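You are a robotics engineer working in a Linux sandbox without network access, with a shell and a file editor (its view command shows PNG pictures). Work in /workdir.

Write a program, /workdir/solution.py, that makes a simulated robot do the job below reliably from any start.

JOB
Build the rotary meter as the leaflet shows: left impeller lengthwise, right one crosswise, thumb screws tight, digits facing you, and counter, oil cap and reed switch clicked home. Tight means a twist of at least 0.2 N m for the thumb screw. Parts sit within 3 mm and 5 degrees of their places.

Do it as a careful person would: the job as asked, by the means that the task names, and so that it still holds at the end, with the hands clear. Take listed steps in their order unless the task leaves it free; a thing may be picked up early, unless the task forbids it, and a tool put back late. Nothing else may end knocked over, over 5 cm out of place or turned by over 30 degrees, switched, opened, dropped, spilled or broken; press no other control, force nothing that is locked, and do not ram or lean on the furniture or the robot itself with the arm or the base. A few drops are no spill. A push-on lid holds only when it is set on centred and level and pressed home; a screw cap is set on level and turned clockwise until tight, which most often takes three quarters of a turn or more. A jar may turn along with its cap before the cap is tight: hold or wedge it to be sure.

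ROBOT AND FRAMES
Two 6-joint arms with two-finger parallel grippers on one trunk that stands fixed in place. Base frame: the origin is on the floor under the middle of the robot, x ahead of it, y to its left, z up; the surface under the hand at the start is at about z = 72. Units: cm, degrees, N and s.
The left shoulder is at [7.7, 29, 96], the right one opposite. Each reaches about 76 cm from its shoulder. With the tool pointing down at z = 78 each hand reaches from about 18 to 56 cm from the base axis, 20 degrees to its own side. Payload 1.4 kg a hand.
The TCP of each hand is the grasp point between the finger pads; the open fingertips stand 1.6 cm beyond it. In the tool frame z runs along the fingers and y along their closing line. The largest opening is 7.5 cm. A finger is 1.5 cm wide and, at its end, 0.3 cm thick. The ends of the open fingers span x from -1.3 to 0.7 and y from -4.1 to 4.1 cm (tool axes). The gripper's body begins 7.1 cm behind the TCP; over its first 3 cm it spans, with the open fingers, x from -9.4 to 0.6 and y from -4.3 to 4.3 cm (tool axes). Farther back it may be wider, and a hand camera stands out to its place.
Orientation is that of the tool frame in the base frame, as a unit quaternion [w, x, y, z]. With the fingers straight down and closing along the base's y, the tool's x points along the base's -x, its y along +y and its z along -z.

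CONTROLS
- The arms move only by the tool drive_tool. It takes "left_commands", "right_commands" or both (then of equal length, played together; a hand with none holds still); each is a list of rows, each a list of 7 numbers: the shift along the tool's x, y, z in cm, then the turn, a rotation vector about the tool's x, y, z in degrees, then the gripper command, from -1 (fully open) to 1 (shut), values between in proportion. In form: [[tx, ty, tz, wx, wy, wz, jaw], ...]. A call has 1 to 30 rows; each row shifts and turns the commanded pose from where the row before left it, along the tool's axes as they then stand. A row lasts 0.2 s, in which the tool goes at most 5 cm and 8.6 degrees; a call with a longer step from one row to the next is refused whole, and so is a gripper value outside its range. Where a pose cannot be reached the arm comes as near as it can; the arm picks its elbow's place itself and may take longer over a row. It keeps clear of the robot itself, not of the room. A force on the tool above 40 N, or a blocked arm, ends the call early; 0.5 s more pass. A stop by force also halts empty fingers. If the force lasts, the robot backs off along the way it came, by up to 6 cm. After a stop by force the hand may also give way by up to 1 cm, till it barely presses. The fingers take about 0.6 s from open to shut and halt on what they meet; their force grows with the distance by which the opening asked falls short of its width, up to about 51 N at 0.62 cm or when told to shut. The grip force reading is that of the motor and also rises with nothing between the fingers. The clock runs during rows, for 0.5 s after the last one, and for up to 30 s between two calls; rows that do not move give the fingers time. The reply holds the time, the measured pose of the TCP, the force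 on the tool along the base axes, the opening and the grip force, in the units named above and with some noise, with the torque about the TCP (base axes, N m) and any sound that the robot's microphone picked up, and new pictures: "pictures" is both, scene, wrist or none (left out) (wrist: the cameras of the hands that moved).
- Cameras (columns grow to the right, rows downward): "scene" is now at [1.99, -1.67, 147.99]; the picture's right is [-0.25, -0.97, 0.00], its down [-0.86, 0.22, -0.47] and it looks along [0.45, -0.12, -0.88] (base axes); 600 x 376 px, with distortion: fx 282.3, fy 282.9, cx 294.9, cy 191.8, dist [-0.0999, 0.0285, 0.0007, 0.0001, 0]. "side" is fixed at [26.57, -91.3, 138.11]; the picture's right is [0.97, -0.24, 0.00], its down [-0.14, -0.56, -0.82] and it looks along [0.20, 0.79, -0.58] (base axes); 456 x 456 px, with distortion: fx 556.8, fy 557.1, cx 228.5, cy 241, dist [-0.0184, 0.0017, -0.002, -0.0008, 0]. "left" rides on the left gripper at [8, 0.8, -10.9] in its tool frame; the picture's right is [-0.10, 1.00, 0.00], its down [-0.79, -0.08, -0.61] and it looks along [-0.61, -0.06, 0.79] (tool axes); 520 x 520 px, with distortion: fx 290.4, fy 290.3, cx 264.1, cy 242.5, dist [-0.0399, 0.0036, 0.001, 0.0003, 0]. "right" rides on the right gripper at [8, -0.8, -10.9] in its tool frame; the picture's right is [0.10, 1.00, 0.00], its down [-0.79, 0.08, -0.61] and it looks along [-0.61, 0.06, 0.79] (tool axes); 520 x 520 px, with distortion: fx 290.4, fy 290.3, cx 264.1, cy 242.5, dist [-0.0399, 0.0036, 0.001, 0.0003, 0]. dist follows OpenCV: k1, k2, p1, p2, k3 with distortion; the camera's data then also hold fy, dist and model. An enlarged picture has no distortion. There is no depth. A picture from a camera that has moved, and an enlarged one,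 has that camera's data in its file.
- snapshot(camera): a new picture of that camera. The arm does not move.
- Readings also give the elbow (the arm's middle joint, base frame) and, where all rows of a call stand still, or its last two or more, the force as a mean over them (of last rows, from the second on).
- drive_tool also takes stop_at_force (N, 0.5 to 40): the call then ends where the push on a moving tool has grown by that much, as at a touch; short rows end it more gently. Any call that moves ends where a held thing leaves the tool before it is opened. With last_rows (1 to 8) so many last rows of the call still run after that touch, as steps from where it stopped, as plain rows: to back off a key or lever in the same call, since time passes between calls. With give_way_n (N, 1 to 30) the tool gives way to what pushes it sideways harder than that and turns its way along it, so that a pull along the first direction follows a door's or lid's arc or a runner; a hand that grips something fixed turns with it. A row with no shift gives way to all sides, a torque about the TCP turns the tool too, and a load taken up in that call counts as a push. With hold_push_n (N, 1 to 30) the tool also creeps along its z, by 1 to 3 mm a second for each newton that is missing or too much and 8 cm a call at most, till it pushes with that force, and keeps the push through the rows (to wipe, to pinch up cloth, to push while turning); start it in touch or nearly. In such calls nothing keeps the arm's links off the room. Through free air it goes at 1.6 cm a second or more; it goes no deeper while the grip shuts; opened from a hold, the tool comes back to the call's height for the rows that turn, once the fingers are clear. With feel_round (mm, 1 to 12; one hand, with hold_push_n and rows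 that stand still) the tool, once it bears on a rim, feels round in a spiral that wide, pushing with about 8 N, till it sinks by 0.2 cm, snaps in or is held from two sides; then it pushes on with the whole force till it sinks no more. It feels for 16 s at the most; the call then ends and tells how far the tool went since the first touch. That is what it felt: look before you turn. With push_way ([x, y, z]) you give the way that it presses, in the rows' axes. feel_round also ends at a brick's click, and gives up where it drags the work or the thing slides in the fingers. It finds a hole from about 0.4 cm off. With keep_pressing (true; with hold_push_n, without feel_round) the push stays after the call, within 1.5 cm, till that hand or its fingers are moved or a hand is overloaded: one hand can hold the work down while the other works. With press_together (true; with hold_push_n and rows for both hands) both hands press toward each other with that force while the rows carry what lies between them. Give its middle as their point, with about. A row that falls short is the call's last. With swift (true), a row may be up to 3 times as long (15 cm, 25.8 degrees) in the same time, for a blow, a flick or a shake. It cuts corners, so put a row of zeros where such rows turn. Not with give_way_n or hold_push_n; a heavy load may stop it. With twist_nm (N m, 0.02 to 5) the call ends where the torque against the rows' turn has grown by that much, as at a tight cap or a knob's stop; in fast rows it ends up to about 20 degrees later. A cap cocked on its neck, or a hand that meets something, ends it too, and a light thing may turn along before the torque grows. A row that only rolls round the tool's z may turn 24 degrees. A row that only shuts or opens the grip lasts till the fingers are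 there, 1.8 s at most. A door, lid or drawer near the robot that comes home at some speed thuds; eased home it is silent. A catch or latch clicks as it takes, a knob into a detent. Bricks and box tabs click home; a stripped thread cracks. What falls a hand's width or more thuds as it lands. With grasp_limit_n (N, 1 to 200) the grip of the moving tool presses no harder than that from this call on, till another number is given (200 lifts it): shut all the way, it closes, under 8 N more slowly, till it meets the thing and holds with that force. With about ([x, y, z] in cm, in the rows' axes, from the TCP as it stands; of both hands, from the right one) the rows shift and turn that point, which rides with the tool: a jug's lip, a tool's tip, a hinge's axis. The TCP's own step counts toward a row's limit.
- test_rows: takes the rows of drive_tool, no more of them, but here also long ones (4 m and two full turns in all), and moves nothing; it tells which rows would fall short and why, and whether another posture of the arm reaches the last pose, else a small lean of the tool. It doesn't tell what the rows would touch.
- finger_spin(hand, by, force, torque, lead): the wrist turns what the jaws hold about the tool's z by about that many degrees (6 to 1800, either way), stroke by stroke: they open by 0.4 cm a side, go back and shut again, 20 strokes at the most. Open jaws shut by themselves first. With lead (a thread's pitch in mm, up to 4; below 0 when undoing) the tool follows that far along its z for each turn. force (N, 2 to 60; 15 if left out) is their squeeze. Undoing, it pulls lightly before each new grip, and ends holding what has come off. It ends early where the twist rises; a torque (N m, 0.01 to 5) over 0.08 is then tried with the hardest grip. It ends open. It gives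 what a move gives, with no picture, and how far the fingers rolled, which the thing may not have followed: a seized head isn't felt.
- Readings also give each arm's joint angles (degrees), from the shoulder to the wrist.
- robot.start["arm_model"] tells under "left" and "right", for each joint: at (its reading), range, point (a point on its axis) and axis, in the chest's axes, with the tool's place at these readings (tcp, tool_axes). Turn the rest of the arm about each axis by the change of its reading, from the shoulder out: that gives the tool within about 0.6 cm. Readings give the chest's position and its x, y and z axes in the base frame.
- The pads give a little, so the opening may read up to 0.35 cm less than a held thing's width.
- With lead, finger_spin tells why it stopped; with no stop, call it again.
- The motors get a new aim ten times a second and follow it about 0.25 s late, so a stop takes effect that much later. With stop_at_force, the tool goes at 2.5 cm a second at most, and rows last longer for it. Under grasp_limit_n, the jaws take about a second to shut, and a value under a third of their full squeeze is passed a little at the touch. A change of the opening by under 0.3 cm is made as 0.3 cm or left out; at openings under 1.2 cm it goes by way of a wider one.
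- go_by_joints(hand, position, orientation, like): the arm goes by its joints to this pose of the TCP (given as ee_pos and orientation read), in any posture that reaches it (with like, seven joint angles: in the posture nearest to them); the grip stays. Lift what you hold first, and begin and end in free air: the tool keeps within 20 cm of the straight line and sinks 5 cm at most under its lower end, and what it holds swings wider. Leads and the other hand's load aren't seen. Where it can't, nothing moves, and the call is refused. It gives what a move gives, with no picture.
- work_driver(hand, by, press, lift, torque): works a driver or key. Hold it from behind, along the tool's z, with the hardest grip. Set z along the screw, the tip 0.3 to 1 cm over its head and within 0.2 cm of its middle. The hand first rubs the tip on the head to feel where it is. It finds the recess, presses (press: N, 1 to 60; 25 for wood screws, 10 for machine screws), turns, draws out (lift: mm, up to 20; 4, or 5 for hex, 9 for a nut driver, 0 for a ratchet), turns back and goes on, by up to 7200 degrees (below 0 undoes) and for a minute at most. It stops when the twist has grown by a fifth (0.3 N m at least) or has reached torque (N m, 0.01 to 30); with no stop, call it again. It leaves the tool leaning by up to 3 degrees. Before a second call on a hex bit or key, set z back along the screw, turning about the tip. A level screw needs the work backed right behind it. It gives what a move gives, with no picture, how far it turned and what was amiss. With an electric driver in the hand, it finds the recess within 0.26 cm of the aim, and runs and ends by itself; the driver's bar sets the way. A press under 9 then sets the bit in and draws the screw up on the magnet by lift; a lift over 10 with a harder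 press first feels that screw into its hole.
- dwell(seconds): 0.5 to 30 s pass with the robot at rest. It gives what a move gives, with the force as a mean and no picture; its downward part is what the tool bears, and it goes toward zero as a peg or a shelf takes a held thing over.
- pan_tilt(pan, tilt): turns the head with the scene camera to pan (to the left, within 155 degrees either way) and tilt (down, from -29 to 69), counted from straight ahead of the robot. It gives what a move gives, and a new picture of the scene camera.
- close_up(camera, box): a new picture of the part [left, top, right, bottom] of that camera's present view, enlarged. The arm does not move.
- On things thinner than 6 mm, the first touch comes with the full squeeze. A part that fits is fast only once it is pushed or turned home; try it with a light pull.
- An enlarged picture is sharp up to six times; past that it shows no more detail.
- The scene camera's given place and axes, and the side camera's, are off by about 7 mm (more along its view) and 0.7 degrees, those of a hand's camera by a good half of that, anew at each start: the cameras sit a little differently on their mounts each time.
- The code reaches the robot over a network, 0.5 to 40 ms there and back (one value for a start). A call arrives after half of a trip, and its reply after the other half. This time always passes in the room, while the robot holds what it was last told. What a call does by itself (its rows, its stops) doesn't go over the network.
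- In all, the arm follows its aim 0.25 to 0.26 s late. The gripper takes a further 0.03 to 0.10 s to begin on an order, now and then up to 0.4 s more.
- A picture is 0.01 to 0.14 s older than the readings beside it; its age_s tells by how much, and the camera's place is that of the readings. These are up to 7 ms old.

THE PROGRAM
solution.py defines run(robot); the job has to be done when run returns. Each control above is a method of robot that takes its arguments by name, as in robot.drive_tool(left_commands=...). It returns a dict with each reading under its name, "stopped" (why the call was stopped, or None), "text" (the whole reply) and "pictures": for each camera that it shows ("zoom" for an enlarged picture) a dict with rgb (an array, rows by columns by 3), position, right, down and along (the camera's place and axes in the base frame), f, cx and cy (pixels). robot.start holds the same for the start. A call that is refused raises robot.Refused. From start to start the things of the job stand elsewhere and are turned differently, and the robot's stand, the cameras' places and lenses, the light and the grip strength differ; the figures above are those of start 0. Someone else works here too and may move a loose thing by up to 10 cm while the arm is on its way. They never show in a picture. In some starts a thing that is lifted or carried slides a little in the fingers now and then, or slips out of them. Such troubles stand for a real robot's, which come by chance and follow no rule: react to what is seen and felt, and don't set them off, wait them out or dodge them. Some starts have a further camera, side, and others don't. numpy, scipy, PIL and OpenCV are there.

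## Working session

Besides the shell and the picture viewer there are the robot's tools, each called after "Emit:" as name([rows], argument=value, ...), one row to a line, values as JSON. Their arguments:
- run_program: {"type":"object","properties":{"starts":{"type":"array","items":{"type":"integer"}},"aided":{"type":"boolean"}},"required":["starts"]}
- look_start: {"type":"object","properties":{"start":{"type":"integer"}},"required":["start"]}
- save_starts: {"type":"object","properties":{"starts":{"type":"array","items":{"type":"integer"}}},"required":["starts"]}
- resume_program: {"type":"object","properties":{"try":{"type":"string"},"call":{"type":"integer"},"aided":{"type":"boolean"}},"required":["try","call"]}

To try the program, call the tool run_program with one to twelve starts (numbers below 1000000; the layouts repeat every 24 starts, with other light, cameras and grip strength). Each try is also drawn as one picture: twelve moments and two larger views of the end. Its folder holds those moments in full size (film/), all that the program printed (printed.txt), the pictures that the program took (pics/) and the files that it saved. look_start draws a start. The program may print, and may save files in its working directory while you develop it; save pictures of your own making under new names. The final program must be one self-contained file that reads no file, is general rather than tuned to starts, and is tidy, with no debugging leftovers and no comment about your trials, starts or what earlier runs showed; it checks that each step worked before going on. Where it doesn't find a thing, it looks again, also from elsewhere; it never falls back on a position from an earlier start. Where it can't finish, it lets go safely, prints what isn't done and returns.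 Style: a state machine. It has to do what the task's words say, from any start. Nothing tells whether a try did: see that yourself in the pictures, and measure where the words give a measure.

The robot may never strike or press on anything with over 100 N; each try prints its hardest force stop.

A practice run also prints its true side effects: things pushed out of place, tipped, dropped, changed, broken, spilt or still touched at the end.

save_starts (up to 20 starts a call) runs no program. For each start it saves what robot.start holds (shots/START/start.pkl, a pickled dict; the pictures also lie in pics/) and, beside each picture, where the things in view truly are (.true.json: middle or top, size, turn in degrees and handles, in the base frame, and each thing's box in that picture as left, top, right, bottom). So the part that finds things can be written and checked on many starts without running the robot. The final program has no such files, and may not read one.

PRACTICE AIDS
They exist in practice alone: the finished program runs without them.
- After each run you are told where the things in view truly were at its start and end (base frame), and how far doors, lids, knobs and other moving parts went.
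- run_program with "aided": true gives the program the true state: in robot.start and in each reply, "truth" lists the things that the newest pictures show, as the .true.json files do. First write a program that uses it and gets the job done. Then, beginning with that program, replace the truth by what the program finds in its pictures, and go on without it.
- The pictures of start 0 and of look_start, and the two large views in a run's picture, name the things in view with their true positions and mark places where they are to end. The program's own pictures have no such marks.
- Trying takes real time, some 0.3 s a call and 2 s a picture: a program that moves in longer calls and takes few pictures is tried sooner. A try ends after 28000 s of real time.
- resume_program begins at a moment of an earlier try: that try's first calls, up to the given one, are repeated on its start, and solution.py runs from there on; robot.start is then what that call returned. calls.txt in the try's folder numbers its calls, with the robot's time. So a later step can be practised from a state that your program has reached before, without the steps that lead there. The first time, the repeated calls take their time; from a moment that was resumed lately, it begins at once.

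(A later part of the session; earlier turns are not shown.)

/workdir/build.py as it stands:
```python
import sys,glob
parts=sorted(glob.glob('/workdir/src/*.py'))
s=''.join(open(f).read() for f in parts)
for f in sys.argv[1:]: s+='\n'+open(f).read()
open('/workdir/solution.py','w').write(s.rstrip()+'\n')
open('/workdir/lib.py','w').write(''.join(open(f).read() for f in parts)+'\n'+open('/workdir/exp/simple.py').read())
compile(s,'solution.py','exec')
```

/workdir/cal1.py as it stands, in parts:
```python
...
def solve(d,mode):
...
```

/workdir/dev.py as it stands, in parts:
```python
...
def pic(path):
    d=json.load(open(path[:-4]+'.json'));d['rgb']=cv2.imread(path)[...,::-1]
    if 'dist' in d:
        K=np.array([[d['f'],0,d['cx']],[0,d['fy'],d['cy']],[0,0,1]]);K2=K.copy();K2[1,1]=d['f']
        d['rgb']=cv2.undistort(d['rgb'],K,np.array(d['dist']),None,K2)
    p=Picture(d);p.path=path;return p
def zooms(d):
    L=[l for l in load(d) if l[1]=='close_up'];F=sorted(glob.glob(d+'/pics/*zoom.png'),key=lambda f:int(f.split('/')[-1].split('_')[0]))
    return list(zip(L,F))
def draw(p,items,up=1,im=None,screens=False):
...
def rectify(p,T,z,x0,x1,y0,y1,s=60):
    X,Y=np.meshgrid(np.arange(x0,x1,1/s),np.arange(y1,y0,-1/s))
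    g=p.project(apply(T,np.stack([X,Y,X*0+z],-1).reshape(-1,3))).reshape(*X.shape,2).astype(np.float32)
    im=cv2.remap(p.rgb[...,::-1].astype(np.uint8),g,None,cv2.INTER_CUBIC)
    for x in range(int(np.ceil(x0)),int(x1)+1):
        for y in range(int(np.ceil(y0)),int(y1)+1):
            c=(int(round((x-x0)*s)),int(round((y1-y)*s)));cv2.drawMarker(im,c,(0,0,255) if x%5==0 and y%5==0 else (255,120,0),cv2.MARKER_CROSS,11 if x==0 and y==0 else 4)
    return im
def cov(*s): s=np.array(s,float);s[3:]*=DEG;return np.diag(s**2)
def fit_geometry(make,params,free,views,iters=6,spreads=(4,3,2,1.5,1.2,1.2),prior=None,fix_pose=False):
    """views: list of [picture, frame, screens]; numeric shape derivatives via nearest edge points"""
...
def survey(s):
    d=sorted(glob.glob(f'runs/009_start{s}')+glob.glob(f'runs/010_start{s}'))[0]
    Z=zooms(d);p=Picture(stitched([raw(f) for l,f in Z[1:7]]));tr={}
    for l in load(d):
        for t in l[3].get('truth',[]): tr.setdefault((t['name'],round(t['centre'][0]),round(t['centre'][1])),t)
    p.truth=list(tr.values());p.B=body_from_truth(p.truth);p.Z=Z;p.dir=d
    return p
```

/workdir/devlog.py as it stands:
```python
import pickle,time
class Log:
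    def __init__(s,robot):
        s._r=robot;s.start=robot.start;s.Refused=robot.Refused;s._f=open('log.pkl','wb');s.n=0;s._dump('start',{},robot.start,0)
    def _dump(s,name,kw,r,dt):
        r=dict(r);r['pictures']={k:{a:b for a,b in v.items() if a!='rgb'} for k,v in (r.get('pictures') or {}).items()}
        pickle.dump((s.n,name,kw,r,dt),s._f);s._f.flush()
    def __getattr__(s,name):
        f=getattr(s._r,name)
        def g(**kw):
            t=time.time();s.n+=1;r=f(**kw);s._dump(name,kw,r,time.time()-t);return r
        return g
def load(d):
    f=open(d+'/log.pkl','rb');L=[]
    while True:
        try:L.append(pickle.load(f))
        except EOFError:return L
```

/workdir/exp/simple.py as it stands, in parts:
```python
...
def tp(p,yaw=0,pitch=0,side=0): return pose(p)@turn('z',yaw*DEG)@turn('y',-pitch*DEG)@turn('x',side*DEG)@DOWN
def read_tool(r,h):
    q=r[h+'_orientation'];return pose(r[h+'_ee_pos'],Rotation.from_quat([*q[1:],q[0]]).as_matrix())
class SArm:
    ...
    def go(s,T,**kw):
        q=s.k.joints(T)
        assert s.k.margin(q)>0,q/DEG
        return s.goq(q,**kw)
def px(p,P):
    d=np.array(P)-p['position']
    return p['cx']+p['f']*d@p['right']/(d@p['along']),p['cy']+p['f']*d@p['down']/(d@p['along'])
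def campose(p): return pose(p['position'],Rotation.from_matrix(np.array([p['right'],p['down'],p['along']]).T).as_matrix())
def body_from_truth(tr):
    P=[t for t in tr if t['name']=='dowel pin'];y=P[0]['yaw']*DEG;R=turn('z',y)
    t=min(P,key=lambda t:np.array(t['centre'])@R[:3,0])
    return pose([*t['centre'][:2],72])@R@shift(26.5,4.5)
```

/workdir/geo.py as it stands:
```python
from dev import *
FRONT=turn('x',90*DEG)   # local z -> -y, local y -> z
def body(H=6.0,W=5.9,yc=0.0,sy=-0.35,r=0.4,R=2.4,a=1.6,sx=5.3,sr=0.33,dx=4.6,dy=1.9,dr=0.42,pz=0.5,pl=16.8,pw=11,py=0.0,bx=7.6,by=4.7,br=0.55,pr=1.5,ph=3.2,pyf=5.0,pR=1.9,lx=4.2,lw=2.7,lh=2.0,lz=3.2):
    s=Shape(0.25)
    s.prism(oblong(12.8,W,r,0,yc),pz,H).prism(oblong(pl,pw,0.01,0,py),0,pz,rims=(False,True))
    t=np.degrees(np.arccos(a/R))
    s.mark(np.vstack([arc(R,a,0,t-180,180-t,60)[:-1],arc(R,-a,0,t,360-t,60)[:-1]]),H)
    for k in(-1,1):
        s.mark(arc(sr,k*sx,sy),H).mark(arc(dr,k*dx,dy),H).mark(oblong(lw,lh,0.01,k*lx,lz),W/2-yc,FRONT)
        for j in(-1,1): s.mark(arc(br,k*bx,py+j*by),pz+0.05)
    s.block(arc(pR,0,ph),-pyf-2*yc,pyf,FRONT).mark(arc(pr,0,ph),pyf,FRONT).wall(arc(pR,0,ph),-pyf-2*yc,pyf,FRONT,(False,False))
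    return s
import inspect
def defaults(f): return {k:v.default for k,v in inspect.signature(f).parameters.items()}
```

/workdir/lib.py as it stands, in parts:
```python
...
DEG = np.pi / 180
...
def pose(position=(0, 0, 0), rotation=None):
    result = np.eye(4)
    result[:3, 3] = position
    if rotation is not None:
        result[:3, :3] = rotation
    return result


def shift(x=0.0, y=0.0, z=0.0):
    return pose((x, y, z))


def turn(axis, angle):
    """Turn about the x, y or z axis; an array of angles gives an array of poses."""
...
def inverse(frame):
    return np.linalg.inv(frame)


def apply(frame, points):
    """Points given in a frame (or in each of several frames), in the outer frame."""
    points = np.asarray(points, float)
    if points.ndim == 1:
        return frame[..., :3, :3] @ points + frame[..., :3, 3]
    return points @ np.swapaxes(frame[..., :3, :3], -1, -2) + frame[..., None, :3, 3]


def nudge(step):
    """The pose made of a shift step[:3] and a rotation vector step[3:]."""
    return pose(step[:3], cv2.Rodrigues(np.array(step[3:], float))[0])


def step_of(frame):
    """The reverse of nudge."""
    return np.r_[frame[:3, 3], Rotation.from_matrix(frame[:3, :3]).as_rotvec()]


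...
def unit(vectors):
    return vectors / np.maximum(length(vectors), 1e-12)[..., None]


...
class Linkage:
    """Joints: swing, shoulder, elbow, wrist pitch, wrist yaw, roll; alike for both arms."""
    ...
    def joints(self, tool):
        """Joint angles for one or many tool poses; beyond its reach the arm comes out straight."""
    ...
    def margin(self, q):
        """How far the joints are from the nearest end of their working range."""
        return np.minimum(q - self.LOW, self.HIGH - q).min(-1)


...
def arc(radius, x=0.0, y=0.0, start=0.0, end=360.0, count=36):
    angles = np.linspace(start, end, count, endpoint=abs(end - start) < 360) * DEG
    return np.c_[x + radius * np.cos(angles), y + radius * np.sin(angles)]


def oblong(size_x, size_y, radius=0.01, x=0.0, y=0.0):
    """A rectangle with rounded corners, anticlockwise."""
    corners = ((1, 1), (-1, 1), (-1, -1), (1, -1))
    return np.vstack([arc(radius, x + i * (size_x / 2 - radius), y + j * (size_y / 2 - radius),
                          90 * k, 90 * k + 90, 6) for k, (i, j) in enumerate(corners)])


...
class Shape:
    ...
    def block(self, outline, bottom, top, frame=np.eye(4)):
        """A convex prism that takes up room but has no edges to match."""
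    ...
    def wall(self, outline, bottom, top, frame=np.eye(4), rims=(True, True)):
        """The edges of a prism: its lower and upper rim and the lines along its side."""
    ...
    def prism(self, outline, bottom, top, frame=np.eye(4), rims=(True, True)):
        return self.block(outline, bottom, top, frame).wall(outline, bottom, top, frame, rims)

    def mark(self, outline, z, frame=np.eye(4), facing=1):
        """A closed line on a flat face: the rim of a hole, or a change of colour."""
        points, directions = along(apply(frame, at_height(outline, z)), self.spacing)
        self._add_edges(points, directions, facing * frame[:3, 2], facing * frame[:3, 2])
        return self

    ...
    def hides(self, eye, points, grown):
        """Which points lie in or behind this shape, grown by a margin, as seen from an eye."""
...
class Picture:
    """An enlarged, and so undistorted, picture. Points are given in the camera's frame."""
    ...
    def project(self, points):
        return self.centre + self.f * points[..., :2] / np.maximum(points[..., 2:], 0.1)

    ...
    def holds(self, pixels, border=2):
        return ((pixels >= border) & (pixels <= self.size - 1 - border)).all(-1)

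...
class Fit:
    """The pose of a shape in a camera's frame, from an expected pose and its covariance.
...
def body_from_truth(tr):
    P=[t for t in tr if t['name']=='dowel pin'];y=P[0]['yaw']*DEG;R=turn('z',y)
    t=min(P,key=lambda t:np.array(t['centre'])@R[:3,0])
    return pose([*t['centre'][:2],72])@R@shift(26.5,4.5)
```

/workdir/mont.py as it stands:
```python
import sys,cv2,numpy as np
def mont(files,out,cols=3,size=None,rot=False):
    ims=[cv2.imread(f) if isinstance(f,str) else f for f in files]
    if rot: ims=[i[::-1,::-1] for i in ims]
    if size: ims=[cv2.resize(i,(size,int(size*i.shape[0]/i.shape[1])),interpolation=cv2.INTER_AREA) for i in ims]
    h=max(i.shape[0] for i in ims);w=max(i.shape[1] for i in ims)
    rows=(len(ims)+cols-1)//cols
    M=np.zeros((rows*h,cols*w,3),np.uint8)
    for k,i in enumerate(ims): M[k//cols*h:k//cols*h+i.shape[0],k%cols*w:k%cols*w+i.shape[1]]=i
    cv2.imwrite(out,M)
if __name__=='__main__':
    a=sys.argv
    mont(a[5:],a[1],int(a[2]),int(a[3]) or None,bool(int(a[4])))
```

View /tmp/m.png

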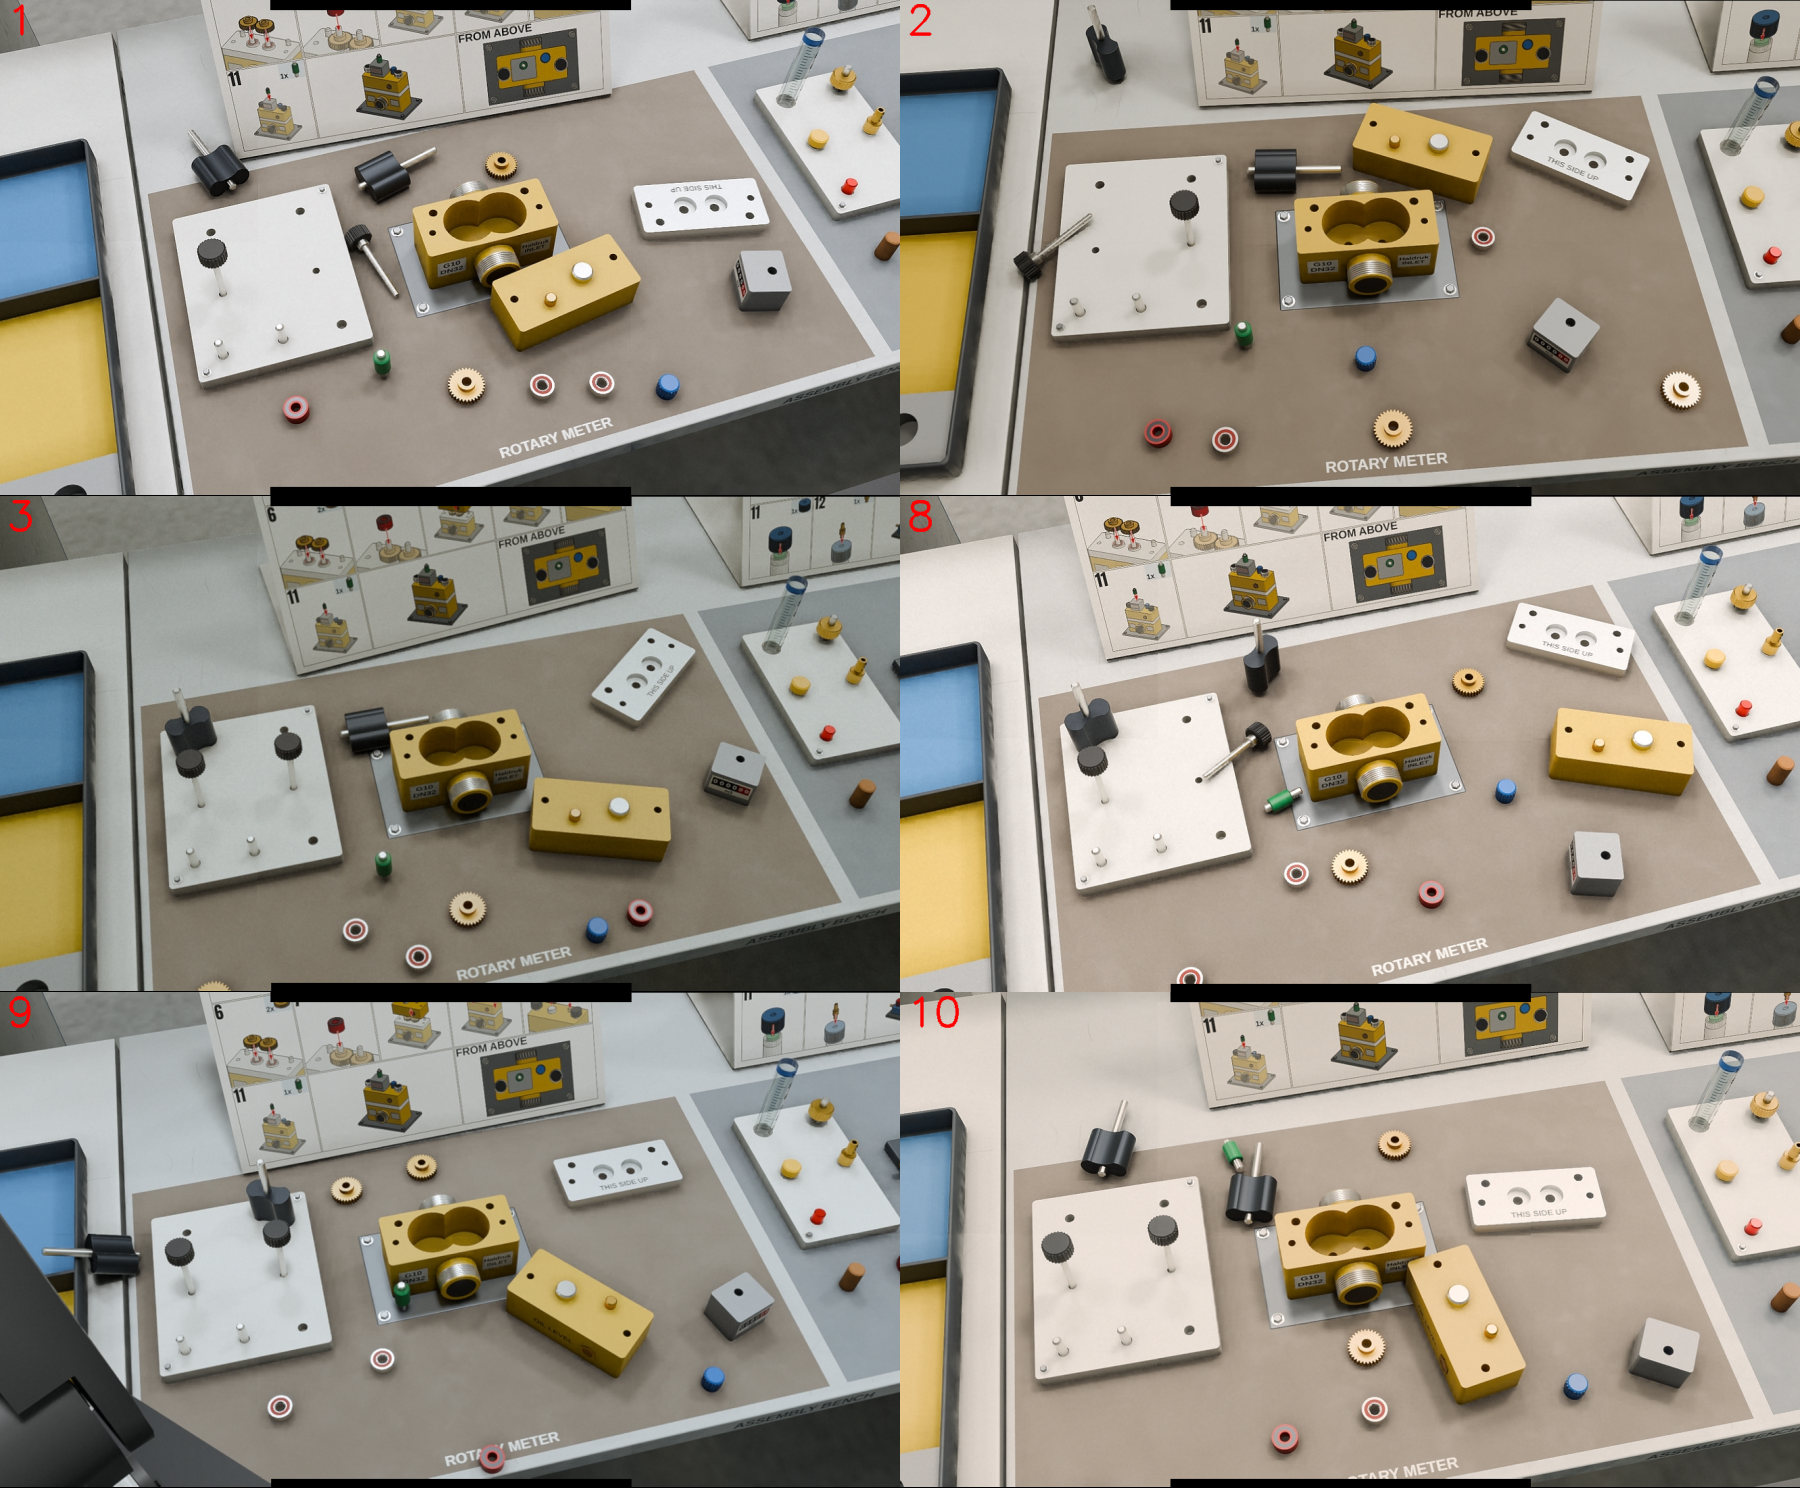

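```bash
cd /workdir
cat >> geo.py <<'E'
def lobes(c,r,w):
    rc=(c*c+w*w-r*r)/(2*(r-w));t=np.degrees(np.arctan2(w+rc,c))
    half=np.vstack([arc(r,c,0,t-180,180-t,28)[:-1],arc(rc,0,w+rc,-t,t-180,9)[:-1]])
    return np.vstack([half,-half])
def impeller(c=1.15,r=1.15,w=0.8,z0=0.8,z1=4.8,sr=0.4,ch=0.12):
    s=Shape(0.12).wall(lobes(c,r,w),z0,z1).block(oblong(2*c,2*w),z0,z1)
    for k in(-1,1): s.block(arc(r,k*c),z0,z1)
    return s.prism(arc(sr),z1,9.5-ch).mark(arc(sr-ch),9.5).prism(arc(sr),0.05,z0,rims=(True,False))
def dowel(r=0.4,ch=0.12): return Shape(0.1).prism(arc(r),ch,3.6-ch).mark(arc(r-ch),3.6)
def bearing(R=1.1,a=0.88,b=0.6,c=0.4): return Shape(0.1).prism(arc(R),0,1.1).mark(arc(a),1.1).mark(arc(b),1.1).mark(arc(c),1.1)
def magnet(R=1.1,a=0.92,b=0.6,c=0.4,h=1.2): return Shape(0.1).prism(arc(R),0,h).mark(arc(a),h).mark(arc(b),h).mark(arc(c),h)
def gear(R=1.47,h=0.8,a=0.7,c=0.4): return Shape(0.1).block(arc(R),0,h).prism(arc(a),h,1.4).mark(arc(c),1.4)
def cap(R=0.88,a=0.72,ch=0.12): return Shape(0.1).prism(arc(R),0,1.8-ch).mark(arc(a),1.8)
def reed(R=0.75,z0=1.2,z1=3.3,r0=0.4,r1=0.42): return Shape(0.1).prism(arc(R),z0,z1).prism(arc(r0),0,z0,rims=(True,False)).prism(arc(r1),z1,4)
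def screw(R=1.17,z0=6.2,z1=6.8,r0=0.3,r1=0.55,ch=0.1): return Shape(0.1).prism(arc(R),z1,8.3-ch).prism(arc(r0),0,z0,rims=(True,False)).prism(arc(r1),z0,z1,rims=(True,False))
def plate(r=0.5,cb=1.12,sh=0.45,zc=0.7,sr=0.35,dr=0.42,sy=-0.4,dy=1.8,W=5.9,h=1.4):
    s=Shape().prism(oblong(12.8,W,r),0,h)
    for k in(-1,1): s.mark(arc(cb,k*1.6),h).mark(arc(sr,k*5.3,sy),h).mark(arc(dr,k*4.6,dy),h)
    return s
def cover(r=0.5,h=4.0,sr=0.35,bx=-1.6,by=0.0,br=0.9,bh=4.9,nx=2.5,ny=1.4,nr=0.5,nh=4.9,W=5.9):
    s=Shape().prism(oblong(12.8,W,r),0,h).prism(arc(br,bx,by),h,bh).prism(arc(nr,nx,ny),h,nh)
    for k in(-1,1): s.mark(arc(sr,k*5.3,-0.4),h)
    return s
def counter(L=4.6,W=4.0,r=0.4,hx=0,hy=0.5,hr=0.4,ww=3.6,wh=1.6,wz=2.0):
    return Shape(0.15).prism(oblong(L,W,r),0,3.6).mark(arc(hr,hx,hy),3.6).mark(oblong(ww,wh,0.01,0,wz),W/2,FRONT)
def rack(x0=-29.,x1=-13.5,y0=-6.5,y1=12.,h=1.6):
    return Shape(0.4).prism(oblong(x1-x0,y1-y0,0.6,(x0+x1)/2,(y0+y1)/2),0,h)
MAKE={'impeller':impeller,'dowel pin':dowel,'ball bearing':bearing,'magnet coupling':magnet,'timing gear':gear,'oil cap':cap,'reed switch':reed,'thumb screw':screw,'head plate':plate,'gear cover':cover,'counter':counter}
def tpose(t): return pose([*t['centre'][:2],t['foot_top_z'][0]])@turn('z',t['yaw']*DEG)
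BODY=dict(H=5.9,W=5.9,sy=-0.4,r=0.5,R=2.41,sr=0.31,dy=1.8,dr=0.39,pz=0.1,pl=16.7,pw=10.9,bx=7.78,by=4.8,br=0.58,pr=1.49,ph=3.13,pyf=5.17,pR=2.0,lx=4.2,lw=2.96,lh=2.32,lz=3.26)
def true_cam(p):
    """scene camera pose from body fit + truth of flat parts"""
    from scipy.optimize import least_squares
    f=Fit(p,body(**BODY),inverse(p.stated)@p.B,cov(1.5,1.5,1,1,1,1));C=p.B@inverse(f.frame);X=[apply(p.B,(0,0,5.9))];U=[p.project(apply(f.frame,(0,0,5.9)))]
    for t in p.truth:
        if t['name'] in('ball bearing','magnet coupling','head plate'):
            g=Fit(p,MAKE[t['name']](),inverse(C)@tpose(t),cov(.3,.3,.01,.1,.1,1));top=(0,0,t['size'][2])
            if g.match>.5:X.append(apply(tpose(t),top));U.append(p.project(apply(g.frame,top)))
    X=np.array(X);U=np.array(U)
    r=least_squares(lambda x:np.r_[(p.project(apply(inverse(p.stated@nudge(x)),X))-U).ravel()/.6,x/[.7,.7,1,.012,.012,.012]],np.zeros(6))
    p.err=r.x;p.res=r.fun[:-6]*.6
    return p.stated@nudge(r.x)
E
cat > /tmp/a.py <<'E'
from geo import *
S=[survey(s) for s in range(12)]
for p in S: p.C=true_cam(p);print(p.err*[1,1,1,57,57,57],p.res[:2],abs(p.res).max().round(1))
P=defaults(rack);fit_geometry(rack,P,list(P),[[p,inverse(p.C)@p.B,[]] for p in S],spreads=(8,5,3,2,1.2),fix_pose=True)
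ims=[];R={}
for n,mk in MAKE.items():
    P=defaults(mk);V=[]
    for p in S:
        for t in p.truth:
            T=inverse(p.C)@tpose(t)
            if t['name']==n and t['tilt']<4 and p.holds(p.project(T[:3,3]),60):V.append([p,T,[(rack(),inverse(p.C)@p.B)],T,np.linalg.inv(cov(.03,.03,.01,.1,.1,.5))])
    print(n,end=' ');fit_geometry(mk,P,list(P),V);R[n]=P
    p,T=V[0][:2];sh=mk(**P);u,v=p.project(apply(T,sh.corners.mean(0))).astype(int);h=int(np.ptp(p.project(apply(T,sh.corners)),axis=0).max()*.6)
    q=Picture(dict(rgb=p.rgb[v-h:v+h,u-h:u+h],f=p.f,cx=p.centre[0]-u+h,cy=p.centre[1]-v+h,position=[0,0,0],right=[1,0,0],down=[0,1,0],along=[0,0,1]))
    ims.append(draw(q,[(sh,T)],300/(2*h)))
p=S[1];ims.append(rectify(p,inverse(p.C)@p.B,1.6,-31,-11,-7,13,15))
mont(ims,'/tmp/m.png',4)
E
./py /tmp/a.py
```

```text
[ 0.22  1.42  0.22 -0.26  0.23 -0.16] [1.32 3.43] 3.4
[-1.11  0.07  0.91 -0.85  0.81 -0.14] [1.98 3.67] 3.7
[-0.69  2.09 -0.27  0.3   0.3   0.12] [1.2  3.53] 3.5
[-1.33  1.19  1.79  1.55  0.51 -0.63] [1.   2.37] 2.4
[ 0.25  1.37 -0.07  1.63 -0.66  0.22] [1.41 2.84] 2.8
[-0.34  1.54  1.01  1.34  0.01  0.42] [1.2  3.61] 3.6
[-1.17  1.66  1.57  0.84  0.39 -0.4 ] [0.55 1.8 ] 1.8
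[0.17 1.05 0.96 0.56 1.11 0.04] [0.65 2.07] 2.1
[-0.52  0.3   0.44  0.27 -0.16  0.31] [1.29 4.02] 4.0
[-0.28  0.55  0.13  0.58  0.23  0.41] [1.6  3.94] 3.9
[-0.94  1.11  2.31  0.72  1.2  -0.15] [1.27 2.33] 2.3
[ 0.61  1.15  0.11  0.2   0.49 -0.09] [2.56 3.71] 3.7
match 0.45 x0=-29.085, x1=-12.857, y0=-5.990, y1=13.276, h=0.102
impeller match 0.60 c=1.191, r=1.105, w=0.742, z0=0.613, z1=4.604, sr=0.368, ch=0.141
dowel pin match 0.37 r=0.364, ch=0.110
ball bearing match 0.85 R=1.104, a=0.862, b=0.448, c=0.438
magnet coupling match 0.79 R=1.099, a=0.947, b=0.428, c=0.409, h=1.031
timing gear match 0.58 R=1.470?, h=0.380, a=0.420, c=0.402
oil cap match 0.85 R=0.911, a=0.823, ch=0.269
reed switch match 0.74 R=0.730, z0=1.229, z1=3.096, r0=0.533, r1=0.306
thumb screw match 0.48 R=1.136, z0=6.200?, z1=6.769, r0=0.299, r1=0.550?, ch=0.210
head plate match 0.76 r=0.477, cb=1.121, sh=0.450?, zc=0.700?, sr=0.320, dr=0.392, sy=-0.406, dy=1.802, W=5.962, h=1.216
gear cover match 0.85 r=0.588, h=3.748, sr=0.328, bx=-1.602, by=-0.006, br=0.856, bh=4.527, nx=2.507, ny=1.332, nr=0.475, nh=4.612, W=5.950
counter match 0.74 L=4.565, W=3.985, r=0.355, hx=-0.009, hy=0.579, hr=0.387, ww=3.701, wh=1.358, wz=2.345
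```

View /tmp/m.png

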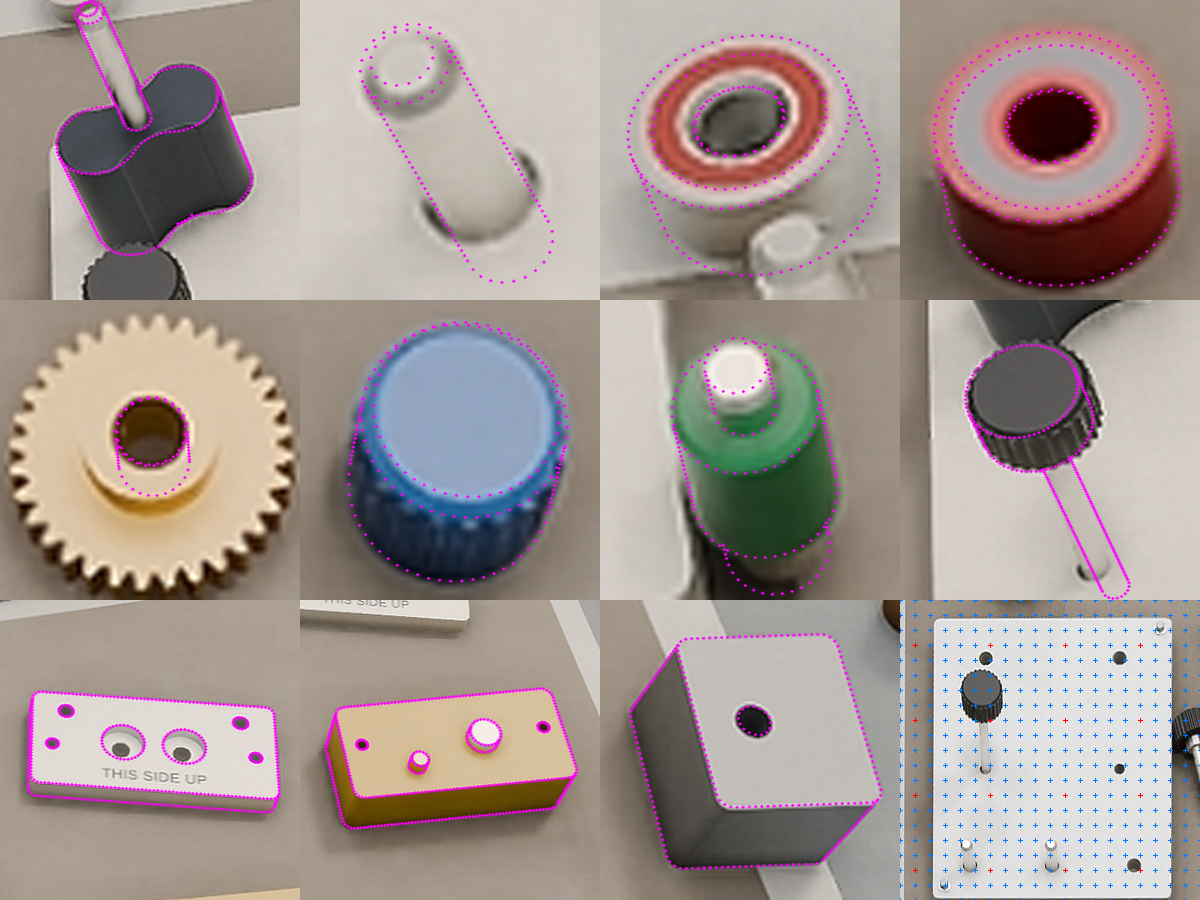

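```bash
cd /workdir; sed -i 's/def rack(x0=-29.,x1=-13.5,y0=-6.5,y1=12.,h=1.6)/def rack(x0=-29.,x1=-13.,y0=-6.8,y1=11.8,h=1.6)/' geo.py; cat > /tmp/a.py <<'E'
from geo import *
from scipy.optimize import least_squares
D=pickle.load(open('cal.pkl','rb'));S=[];bs=body(**BODY)
for d in D:
    tr={}
    for l in load('runs/'+d):
        for t in l[3].get('truth',[]): tr.setdefault((t['name'],round(t['centre'][0]),round(t['centre'][1])),t)
    for (l,fn),o in zip(zooms('runs/'+d),D[d]):
        p=pic(fn);p.truth=list(tr.values());p.B=body_from_truth(p.truth);p.M=o['M']@shift(z=0.4);p.C=p.B@inverse(p.M);p.d=d;S.append(p);p.rgb=p.rgb.astype(np.uint8)
H=np.zeros((3,3));g=np.zeros(3)
for p in S:
    for t in p.truth:
        T=inverse(p.C)@tpose(t)
        if t['name'] in('ball bearing','magnet coupling','head plate','counter') and T[2,3]>5 and p.holds(p.project(T[:3,3]),30):
            f=Fit(p,MAKE[t['name']](),T,cov(.4,.4,.4,.1,.1,1),[(bs,p.M)]);top=(0,0,t['size'][2])
            if f.match>.55:
                r=p.C[:3,:3]@unit(apply(f.frame,top));N=np.eye(3)-np.outer(r,r);H+=N;g+=N@(apply(tpose(t),top)-p.C[:3,3])
    p._maps={};p._smooth={}
off=np.linalg.solve(H,g);print('body offset',off,np.diag(H))
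for p in S:p.C=pose(off)@p.C
P=defaults(rack);fit_geometry(rack,P,list(P),[[p,inverse(p.C)@p.B,[(bs,p.M)]] for p in S if apply(p.M,(-20,2,1))[2]>10 and p.holds(p.project(apply(p.M,(-17,2,1))))],spreads=(8,5,3,2,1.2),fix_pose=True);rk=rack(**P)
for n,mk in MAKE.items():
    P=defaults(mk);V=[]
    for p in S:
        p._smooth={}
        for t in p.truth:
            T=inverse(p.C)@tpose(t);c=apply(T,(0,0,t['size'][2]*.6))
            if t['name']==n and t['tilt']<4 and c[2]>8 and p.holds(p.project(c),30) and not bs.hides(inverse(p.M)[:3,3],apply(inverse(p.M),c[None]),.5)[0]:V.append([p,T,[(rk,inverse(p.C)@p.B),(bs,p.M)],T,np.linalg.inv(cov(.03,.03,.02,*[.1+t['tilt']]*2,.5))])
    if V: print(n,len(V),end=' ');fit_geometry(mk,P,list(P),V,spreads=(3,2,1.5,1.2))
E
./py /tmp/a.py
```

```text
body offset [ 0.52 -0.02  0.01] [115.6   84.57  75.83]
match 0.64 x0=-29.023, x1=-12.964, y0=-6.700, y1=12.203, h=1.545
impeller 32 match 0.75 c=1.175, r=1.119, w=0.736, z0=0.785, z1=4.827, sr=0.388, ch=0.160
dowel pin 20 match 0.72 r=0.406, ch=0.156
ball bearing 22 match 0.78 R=1.104, a=0.875, b=0.619, c=0.430
magnet coupling 45 match 0.84 R=1.107, a=0.930, b=0.624, c=0.402, h=1.142
timing gear 28 match 0.73 R=1.470?, h=0.854, a=0.799, c=0.365
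oil cap 9 match 0.82 R=0.904, a=0.784, ch=0.137
reed switch 30 match 0.76 R=0.724, z0=1.399, z1=3.365, r0=0.423, r1=0.391
thumb screw 10 match 0.61 R=1.182, z0=6.520?, z1=7.231?, r0=0.279, r1=0.505, ch=-0.127?
head plate 38 match 0.77 r=0.446, cb=1.102, sh=0.450?, zc=0.700?, sr=0.303, dr=0.367, sy=-0.388, dy=1.800, W=5.935, h=1.377
gear cover 17 match 0.86 r=0.550, h=3.933, sr=0.305, bx=-1.623, by=-0.005, br=0.901, bh=4.737, nx=2.457, ny=1.283, nr=0.511, nh=4.741, W=5.900
counter 7 match 0.85 L=4.593, W=4.007, r=0.359, hx=0.008, hy=0.591, hr=0.343, ww=3.600?, wh=1.600?, wz=2.000?
```

```bash
cd /workdir; sed -i 's/shift(26.5,4.5)/shift(26.5,5.0)/' exp/simple.py; sed -i 's/y0=-6.8,y1=11.8/y0=-7.2,y1=11.7/' geo.py; python3 build.py
cat > /tmp/a.py <<'E'
from geo import *
ims=[]
for s in range(12):
    d=f'runs/009_start{s}';Z=zooms(d);L=load(d);h=Z[-1][0][2]['camera']
    print(h,[L[l[0]-1][3][h+'_width'] for l,f in Z[-3:]],end='; ')
    if s in(0,):
        for l,f in Z[-3:]:
            ims.append((255*(cv2.imread(f)/255)**.6).astype(np.uint8))
        for (l,f),sg in((Z[-3],1),(Z[-3],-1),(Z[-4],-1)):
            p=pic(f);r=L[l[0]-1][3];T=inverse(p.stated)@read_tool(r,h)@shift(y=sg*r[h+'_width']/2)@turn('x',-90*DEG)
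            ims.append((255*(rectify(p,T,0,-8,3,-3,8,47)/255)**.6).astype(np.uint8))
mont(ims,'/tmp/m.png',3,440)
E
./py /tmp/a.py
```

```text
left [7.5, 3.79, 1.09]; right [7.5, 3.79, 1.11]; right [7.5, 3.79, 1.09]; right [7.5, 3.8, 1.1]; right [7.5, 3.79, 1.11]; left [7.5, 3.8, 1.1]; right [7.5, 3.8, 1.1]; right [7.5, 3.8, 1.1]; left [7.49, 3.82, 1.12]; left [7.51, 3.8, 1.1]; left [7.5, 3.8, 1.1]; left [7.5, 3.8, 1.1]; 
```

View /tmp/m.png

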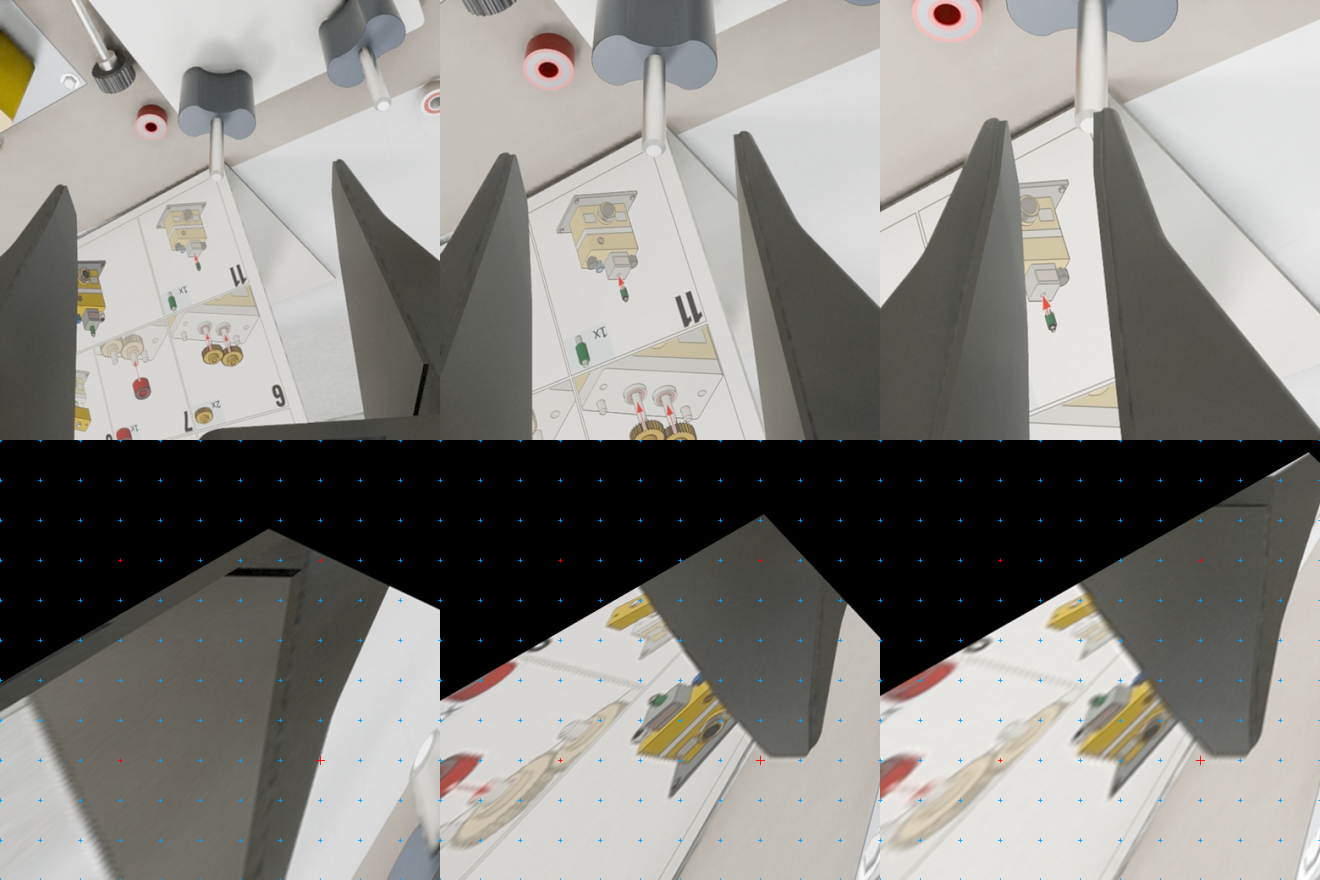

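```bash
cd /workdir; cat > exp/e3.py <<'E'
def run(robot):
    robot=Log(robot);out=open('out.txt','w')
    a,b=SArm(robot,'right'),SArm(robot,'left')
    p0=robot.start['pictures']['left'];X=inverse(read_tool(robot.start,'left'))@campose(p0)
    a.go(tp((36,-14,90),0,0))
    b.go(tp((30,2,94),-65,70))
    cam=dict(p0);C=read_tool(b.r,'left')@X;cam.update(position=C[:3,3],right=C[:3,0],down=C[:3,1],along=C[:3,2])
    for yaw,jaw in((25,0),(-20,-1),(-65,0),(70,-1),(115,0)):
        a.jaw=jaw;T=tp((36,-14,90),yaw,0);a.go(T)
        for z,h in((-1,44),(-7,100)):
            u,v=px(cam,apply(T,(0,0,z)));v=max(v,h)
            robot.close_up(camera='left',box=[u-h,v-h,u+h,v+h])
    a.jaw=b.jaw=0.3
    a.go(tp((36,-4,92),35,10));b.go(tp((31,2,88),-50,70))
    for z in(88,89,90,91):
        T=tp((36,-4,z),-50,70);d=step_of(inverse(b.T)@T)
        print(z,robot.test_rows(left_commands=[[*map(float,d[:3]),*map(float,d[3:]/DEG),0.3]])['text'],file=out)
    r=b.go(tp((36,-4,88),-50,70));print(r['text'],file=out)
    robot.close_up(camera='left',box=[130,110,400,380])
    b.go(tp((25,15,95),-30,40))
    T=tp((36,-25,92),10,10);q=Rotation.from_matrix(T[:3,:3]).as_quat()
    for i in range(2):
        r=robot.go_by_joints(hand='right',position=[36,-25,92],orientation=[float(x) for x in(q[3],*q[:3])]);print([l for l in r['text'].split('\n') if 'left' not in l and 'chest' not in l],file=out)
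    out.close()
E
python3 build.py devlog.py exp/simple.py exp/e3.py; cat > /tmp/a.py <<'E'
from dev import *
st=pickle.load(open('shots/0/start.pkl','rb'));l,r=Linkage(st,'left'),Linkage(st,'right')
for k,T in [(l,tp((30,2,94),-65,70)),(l,tp((31,2,88),-50,70)),(l,tp((36,-4,88),-50,70)),(l,tp((25,15,95),-30,40)),(r,tp((36,-4,92),35,10))]+[(r,tp((36,-14,90),y,0)) for y in(-65,115)]: print(k.joints(T)/DEG,k.margin(k.joints(T))>0)
E
./py /tmp/a.py
```

```text
[-40.12 -11.71 152.79 -29.22 -23.29   9.01] True
[-47.18   4.53 159.86 -54.37  -2.65   0.97] True
[-47.93  17.67 141.71 -49.37  -1.94   0.71] True
[-41.85 -34.34 141.58  33.36   7.58  -9.13] True
[40.71 28.99 80.88 60.18 -0.99  5.62] True
[ 20.67  17.38 102.93  59.69   0.    85.67] True
[ 35.39  18.36 101.63  60.02   0.   -79.61] True
```

Emit:
run_program(starts=[0])

```text
start 0: the program ran to its end; ended at 29 s after 28 calls; force stops 0; side effects: none; picture: runs/010_start0/film.png
truly, at the start (base frame, cm): impeller middle [55.5, 15.0, 77.6], turned -65.0 degrees; dowel pin middle [41.5, 16.0, 74.2], turned -90.0 degrees; ball bearing middle [64.5, 17.8, 72.6], turned -167.0 degrees; timing gear middle [28.4, -3.6, 72.7], turned 30.0 degrees; impeller middle [55.5, 6.0, 77.6], turned -125.0 degrees; dowel pin middle [41.5, 10.5, 74.2], turned -90.0 degrees; ball bearing middle [28.6, 16.5, 72.6], turned 9.0 degrees; timing gear middle [34.8, 16.7, 72.7], turned -134.0 degrees; head plate middle [52.8, -30.2, 72.7], turned -105.0 degrees; magnet coupling middle [56.5, 0.0, 72.6], turned -107.0 degrees; gear cover middle [38.9, -30.9, 74.4], turned 86.0 degrees; thumb screw middle [48.1, 14.8, 76.6], turned -90.0 degrees; thumb screw middle [48.4, 1.4, 73.5], turned 74.0 degrees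; oil cap middle [29.6, -14.9, 72.9], turned 25.0 degrees; counter middle [30.8, -41.9, 73.8], turned -8.0 degrees; reed switch middle [40.5, 1.7, 74.0], turned -144.0 degrees
truly, at the end (base frame, cm): impeller middle [55.5, 15.0, 77.6], turned -65.0 degrees; dowel pin middle [41.5, 16.0, 74.2], turned -90.0 degrees; ball bearing middle [64.5, 17.8, 72.6], turned -167.0 degrees; timing gear middle [28.4, -3.6, 72.7], turned 30.0 degrees; impeller middle [55.5, 6.0, 77.6], turned -125.0 degrees; dowel pin middle [41.5, 10.5, 74.2], turned -90.0 degrees; ball bearing middle [28.6, 16.5, 72.6], turned 9.0 degrees; timing gear middle [34.8, 16.7, 72.7], turned -134.0 degrees; head plate middle [52.8, -30.2, 72.7], turned -105.0 degrees; magnet coupling middle [56.5, 0.0, 72.6], turned -107.0 degrees; gear cover middle [38.9, -30.9, 74.4], turned 86.0 degrees; thumb screw middle [48.1, 14.8, 76.6], turned -90.0 degrees; thumb screw middle [48.4, 1.4, 73.5], turned 74.0 degrees; oil cap middle [29.6, -14.9, 72.9], turned 25.0 degrees; counter middle [30.8, -41.9, 73.8], turned -8.0 degrees; reed switch middle [40.5, 1.7, 74.0], turned -144.0 degrees
```

```bash
cd /workdir; sed -i "s/runs\/010_start/runs\/XXX_start/" dev.py; grep -v -e chest -e torque -e elbow -e force -e "^head" runs/010_start0/out.txt | cut -c1-250; tail -2 runs/010_start0/out.txt; cat > /tmp/a.py <<'E'
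from geo import *
d='runs/010_start0';Z=zooms(d);L=load(d);ims=[]
g=lambda im:(255*(im/255)**.55).astype(np.uint8)
for i,F,rng in((0,shift(y=1.9)@turn('x',-90*DEG),(-6,3,-3,6,50)),(4,turn('z',90*DEG)@turn('x',-90*DEG),(-4.5,4.5,-3,6,50)),(6,None,0),(1,shift(y=1.9)@turn('x',-90*DEG),(-12,13,-3,22,18)),(5,turn('z',90*DEG)@turn('x',-90*DEG),(-12,13,-3,22,18)),(7,None,0)):
    l,f=Z[i];p=pic(f);r=L[l[0]-1-i%2][3];T=inverse(p.stated)@read_tool(r,'right')
    ims.append(g(rectify(p,T@F,0,*rng)) if F is not None else g(cv2.imread(f))[::-1,::-1])
mont(ims,'/tmp/m.png',3,450)
E
./py /tmp/a.py
```

```text
88 every row is in reach
89 every row is in reach
90 every row is in reach
91 every row is in reach
t: 25.1
left_ee_pos: [35.8, -3.67, 88.72]
left_orientation: [0.526, 0.351, 0.733, -0.25]
left_width: 2.61
left_joint angles: [47.3, 16.1, 0.0, 143.1, -50.4, 86.5, -1.4]
right_ee_pos: [36.26, -4.93, 92.24]
right_orientation: [0.086, -0.303, 0.949, 0.017]
right_width: 2.59
right_joint angles: [40.0, 28.0, 0.0, 81.8, 60.3, 92.0, 4.4]
left joints allow a turn about the tool's z of: [120.0, -120.0]
['t: 28.7', 'right_ee_pos: [35.67, -25.35, 91.97]', 'right_orientation: [0.073, -0.074, 0.995, -0.002]', 'right_ft_force: [4.2, 0.8, 0.5]', 'right_wrist_torque: [-0.09, 0.09, -0.04]', 'right_width: 2.59', 'right_grasp_force: 0.0', 'right_joint angles: [9.3, 9.5, 0.0, 107.2, 55.0, 90.9, 0.7]', 'right_elbow: [12.33, -28.99, 122.0]', 'head pan, tilt: [-14.3, 62.1]']
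['t: 29.4', 'right_ee_pos: [35.99, -25.33, 91.88]', 'right_orientation: [0.079, -0.077, 0.994, -0.001]', 'right_ft_force: [4.2, 0.7, 2.1]', 'right_wrist_torque: [-0.04, 0.06, -0.06]', 'right_width: 2.59', 'right_grasp_force: 0.0', 'right_joint angles: [9.3, 9.5, 0.0, 107.4, 54.1, 90.8, 0.4]', 'right_elbow: [12.33, -28.99, 122.0]', 'head pan, tilt: [-14.3, 62.1]']
```

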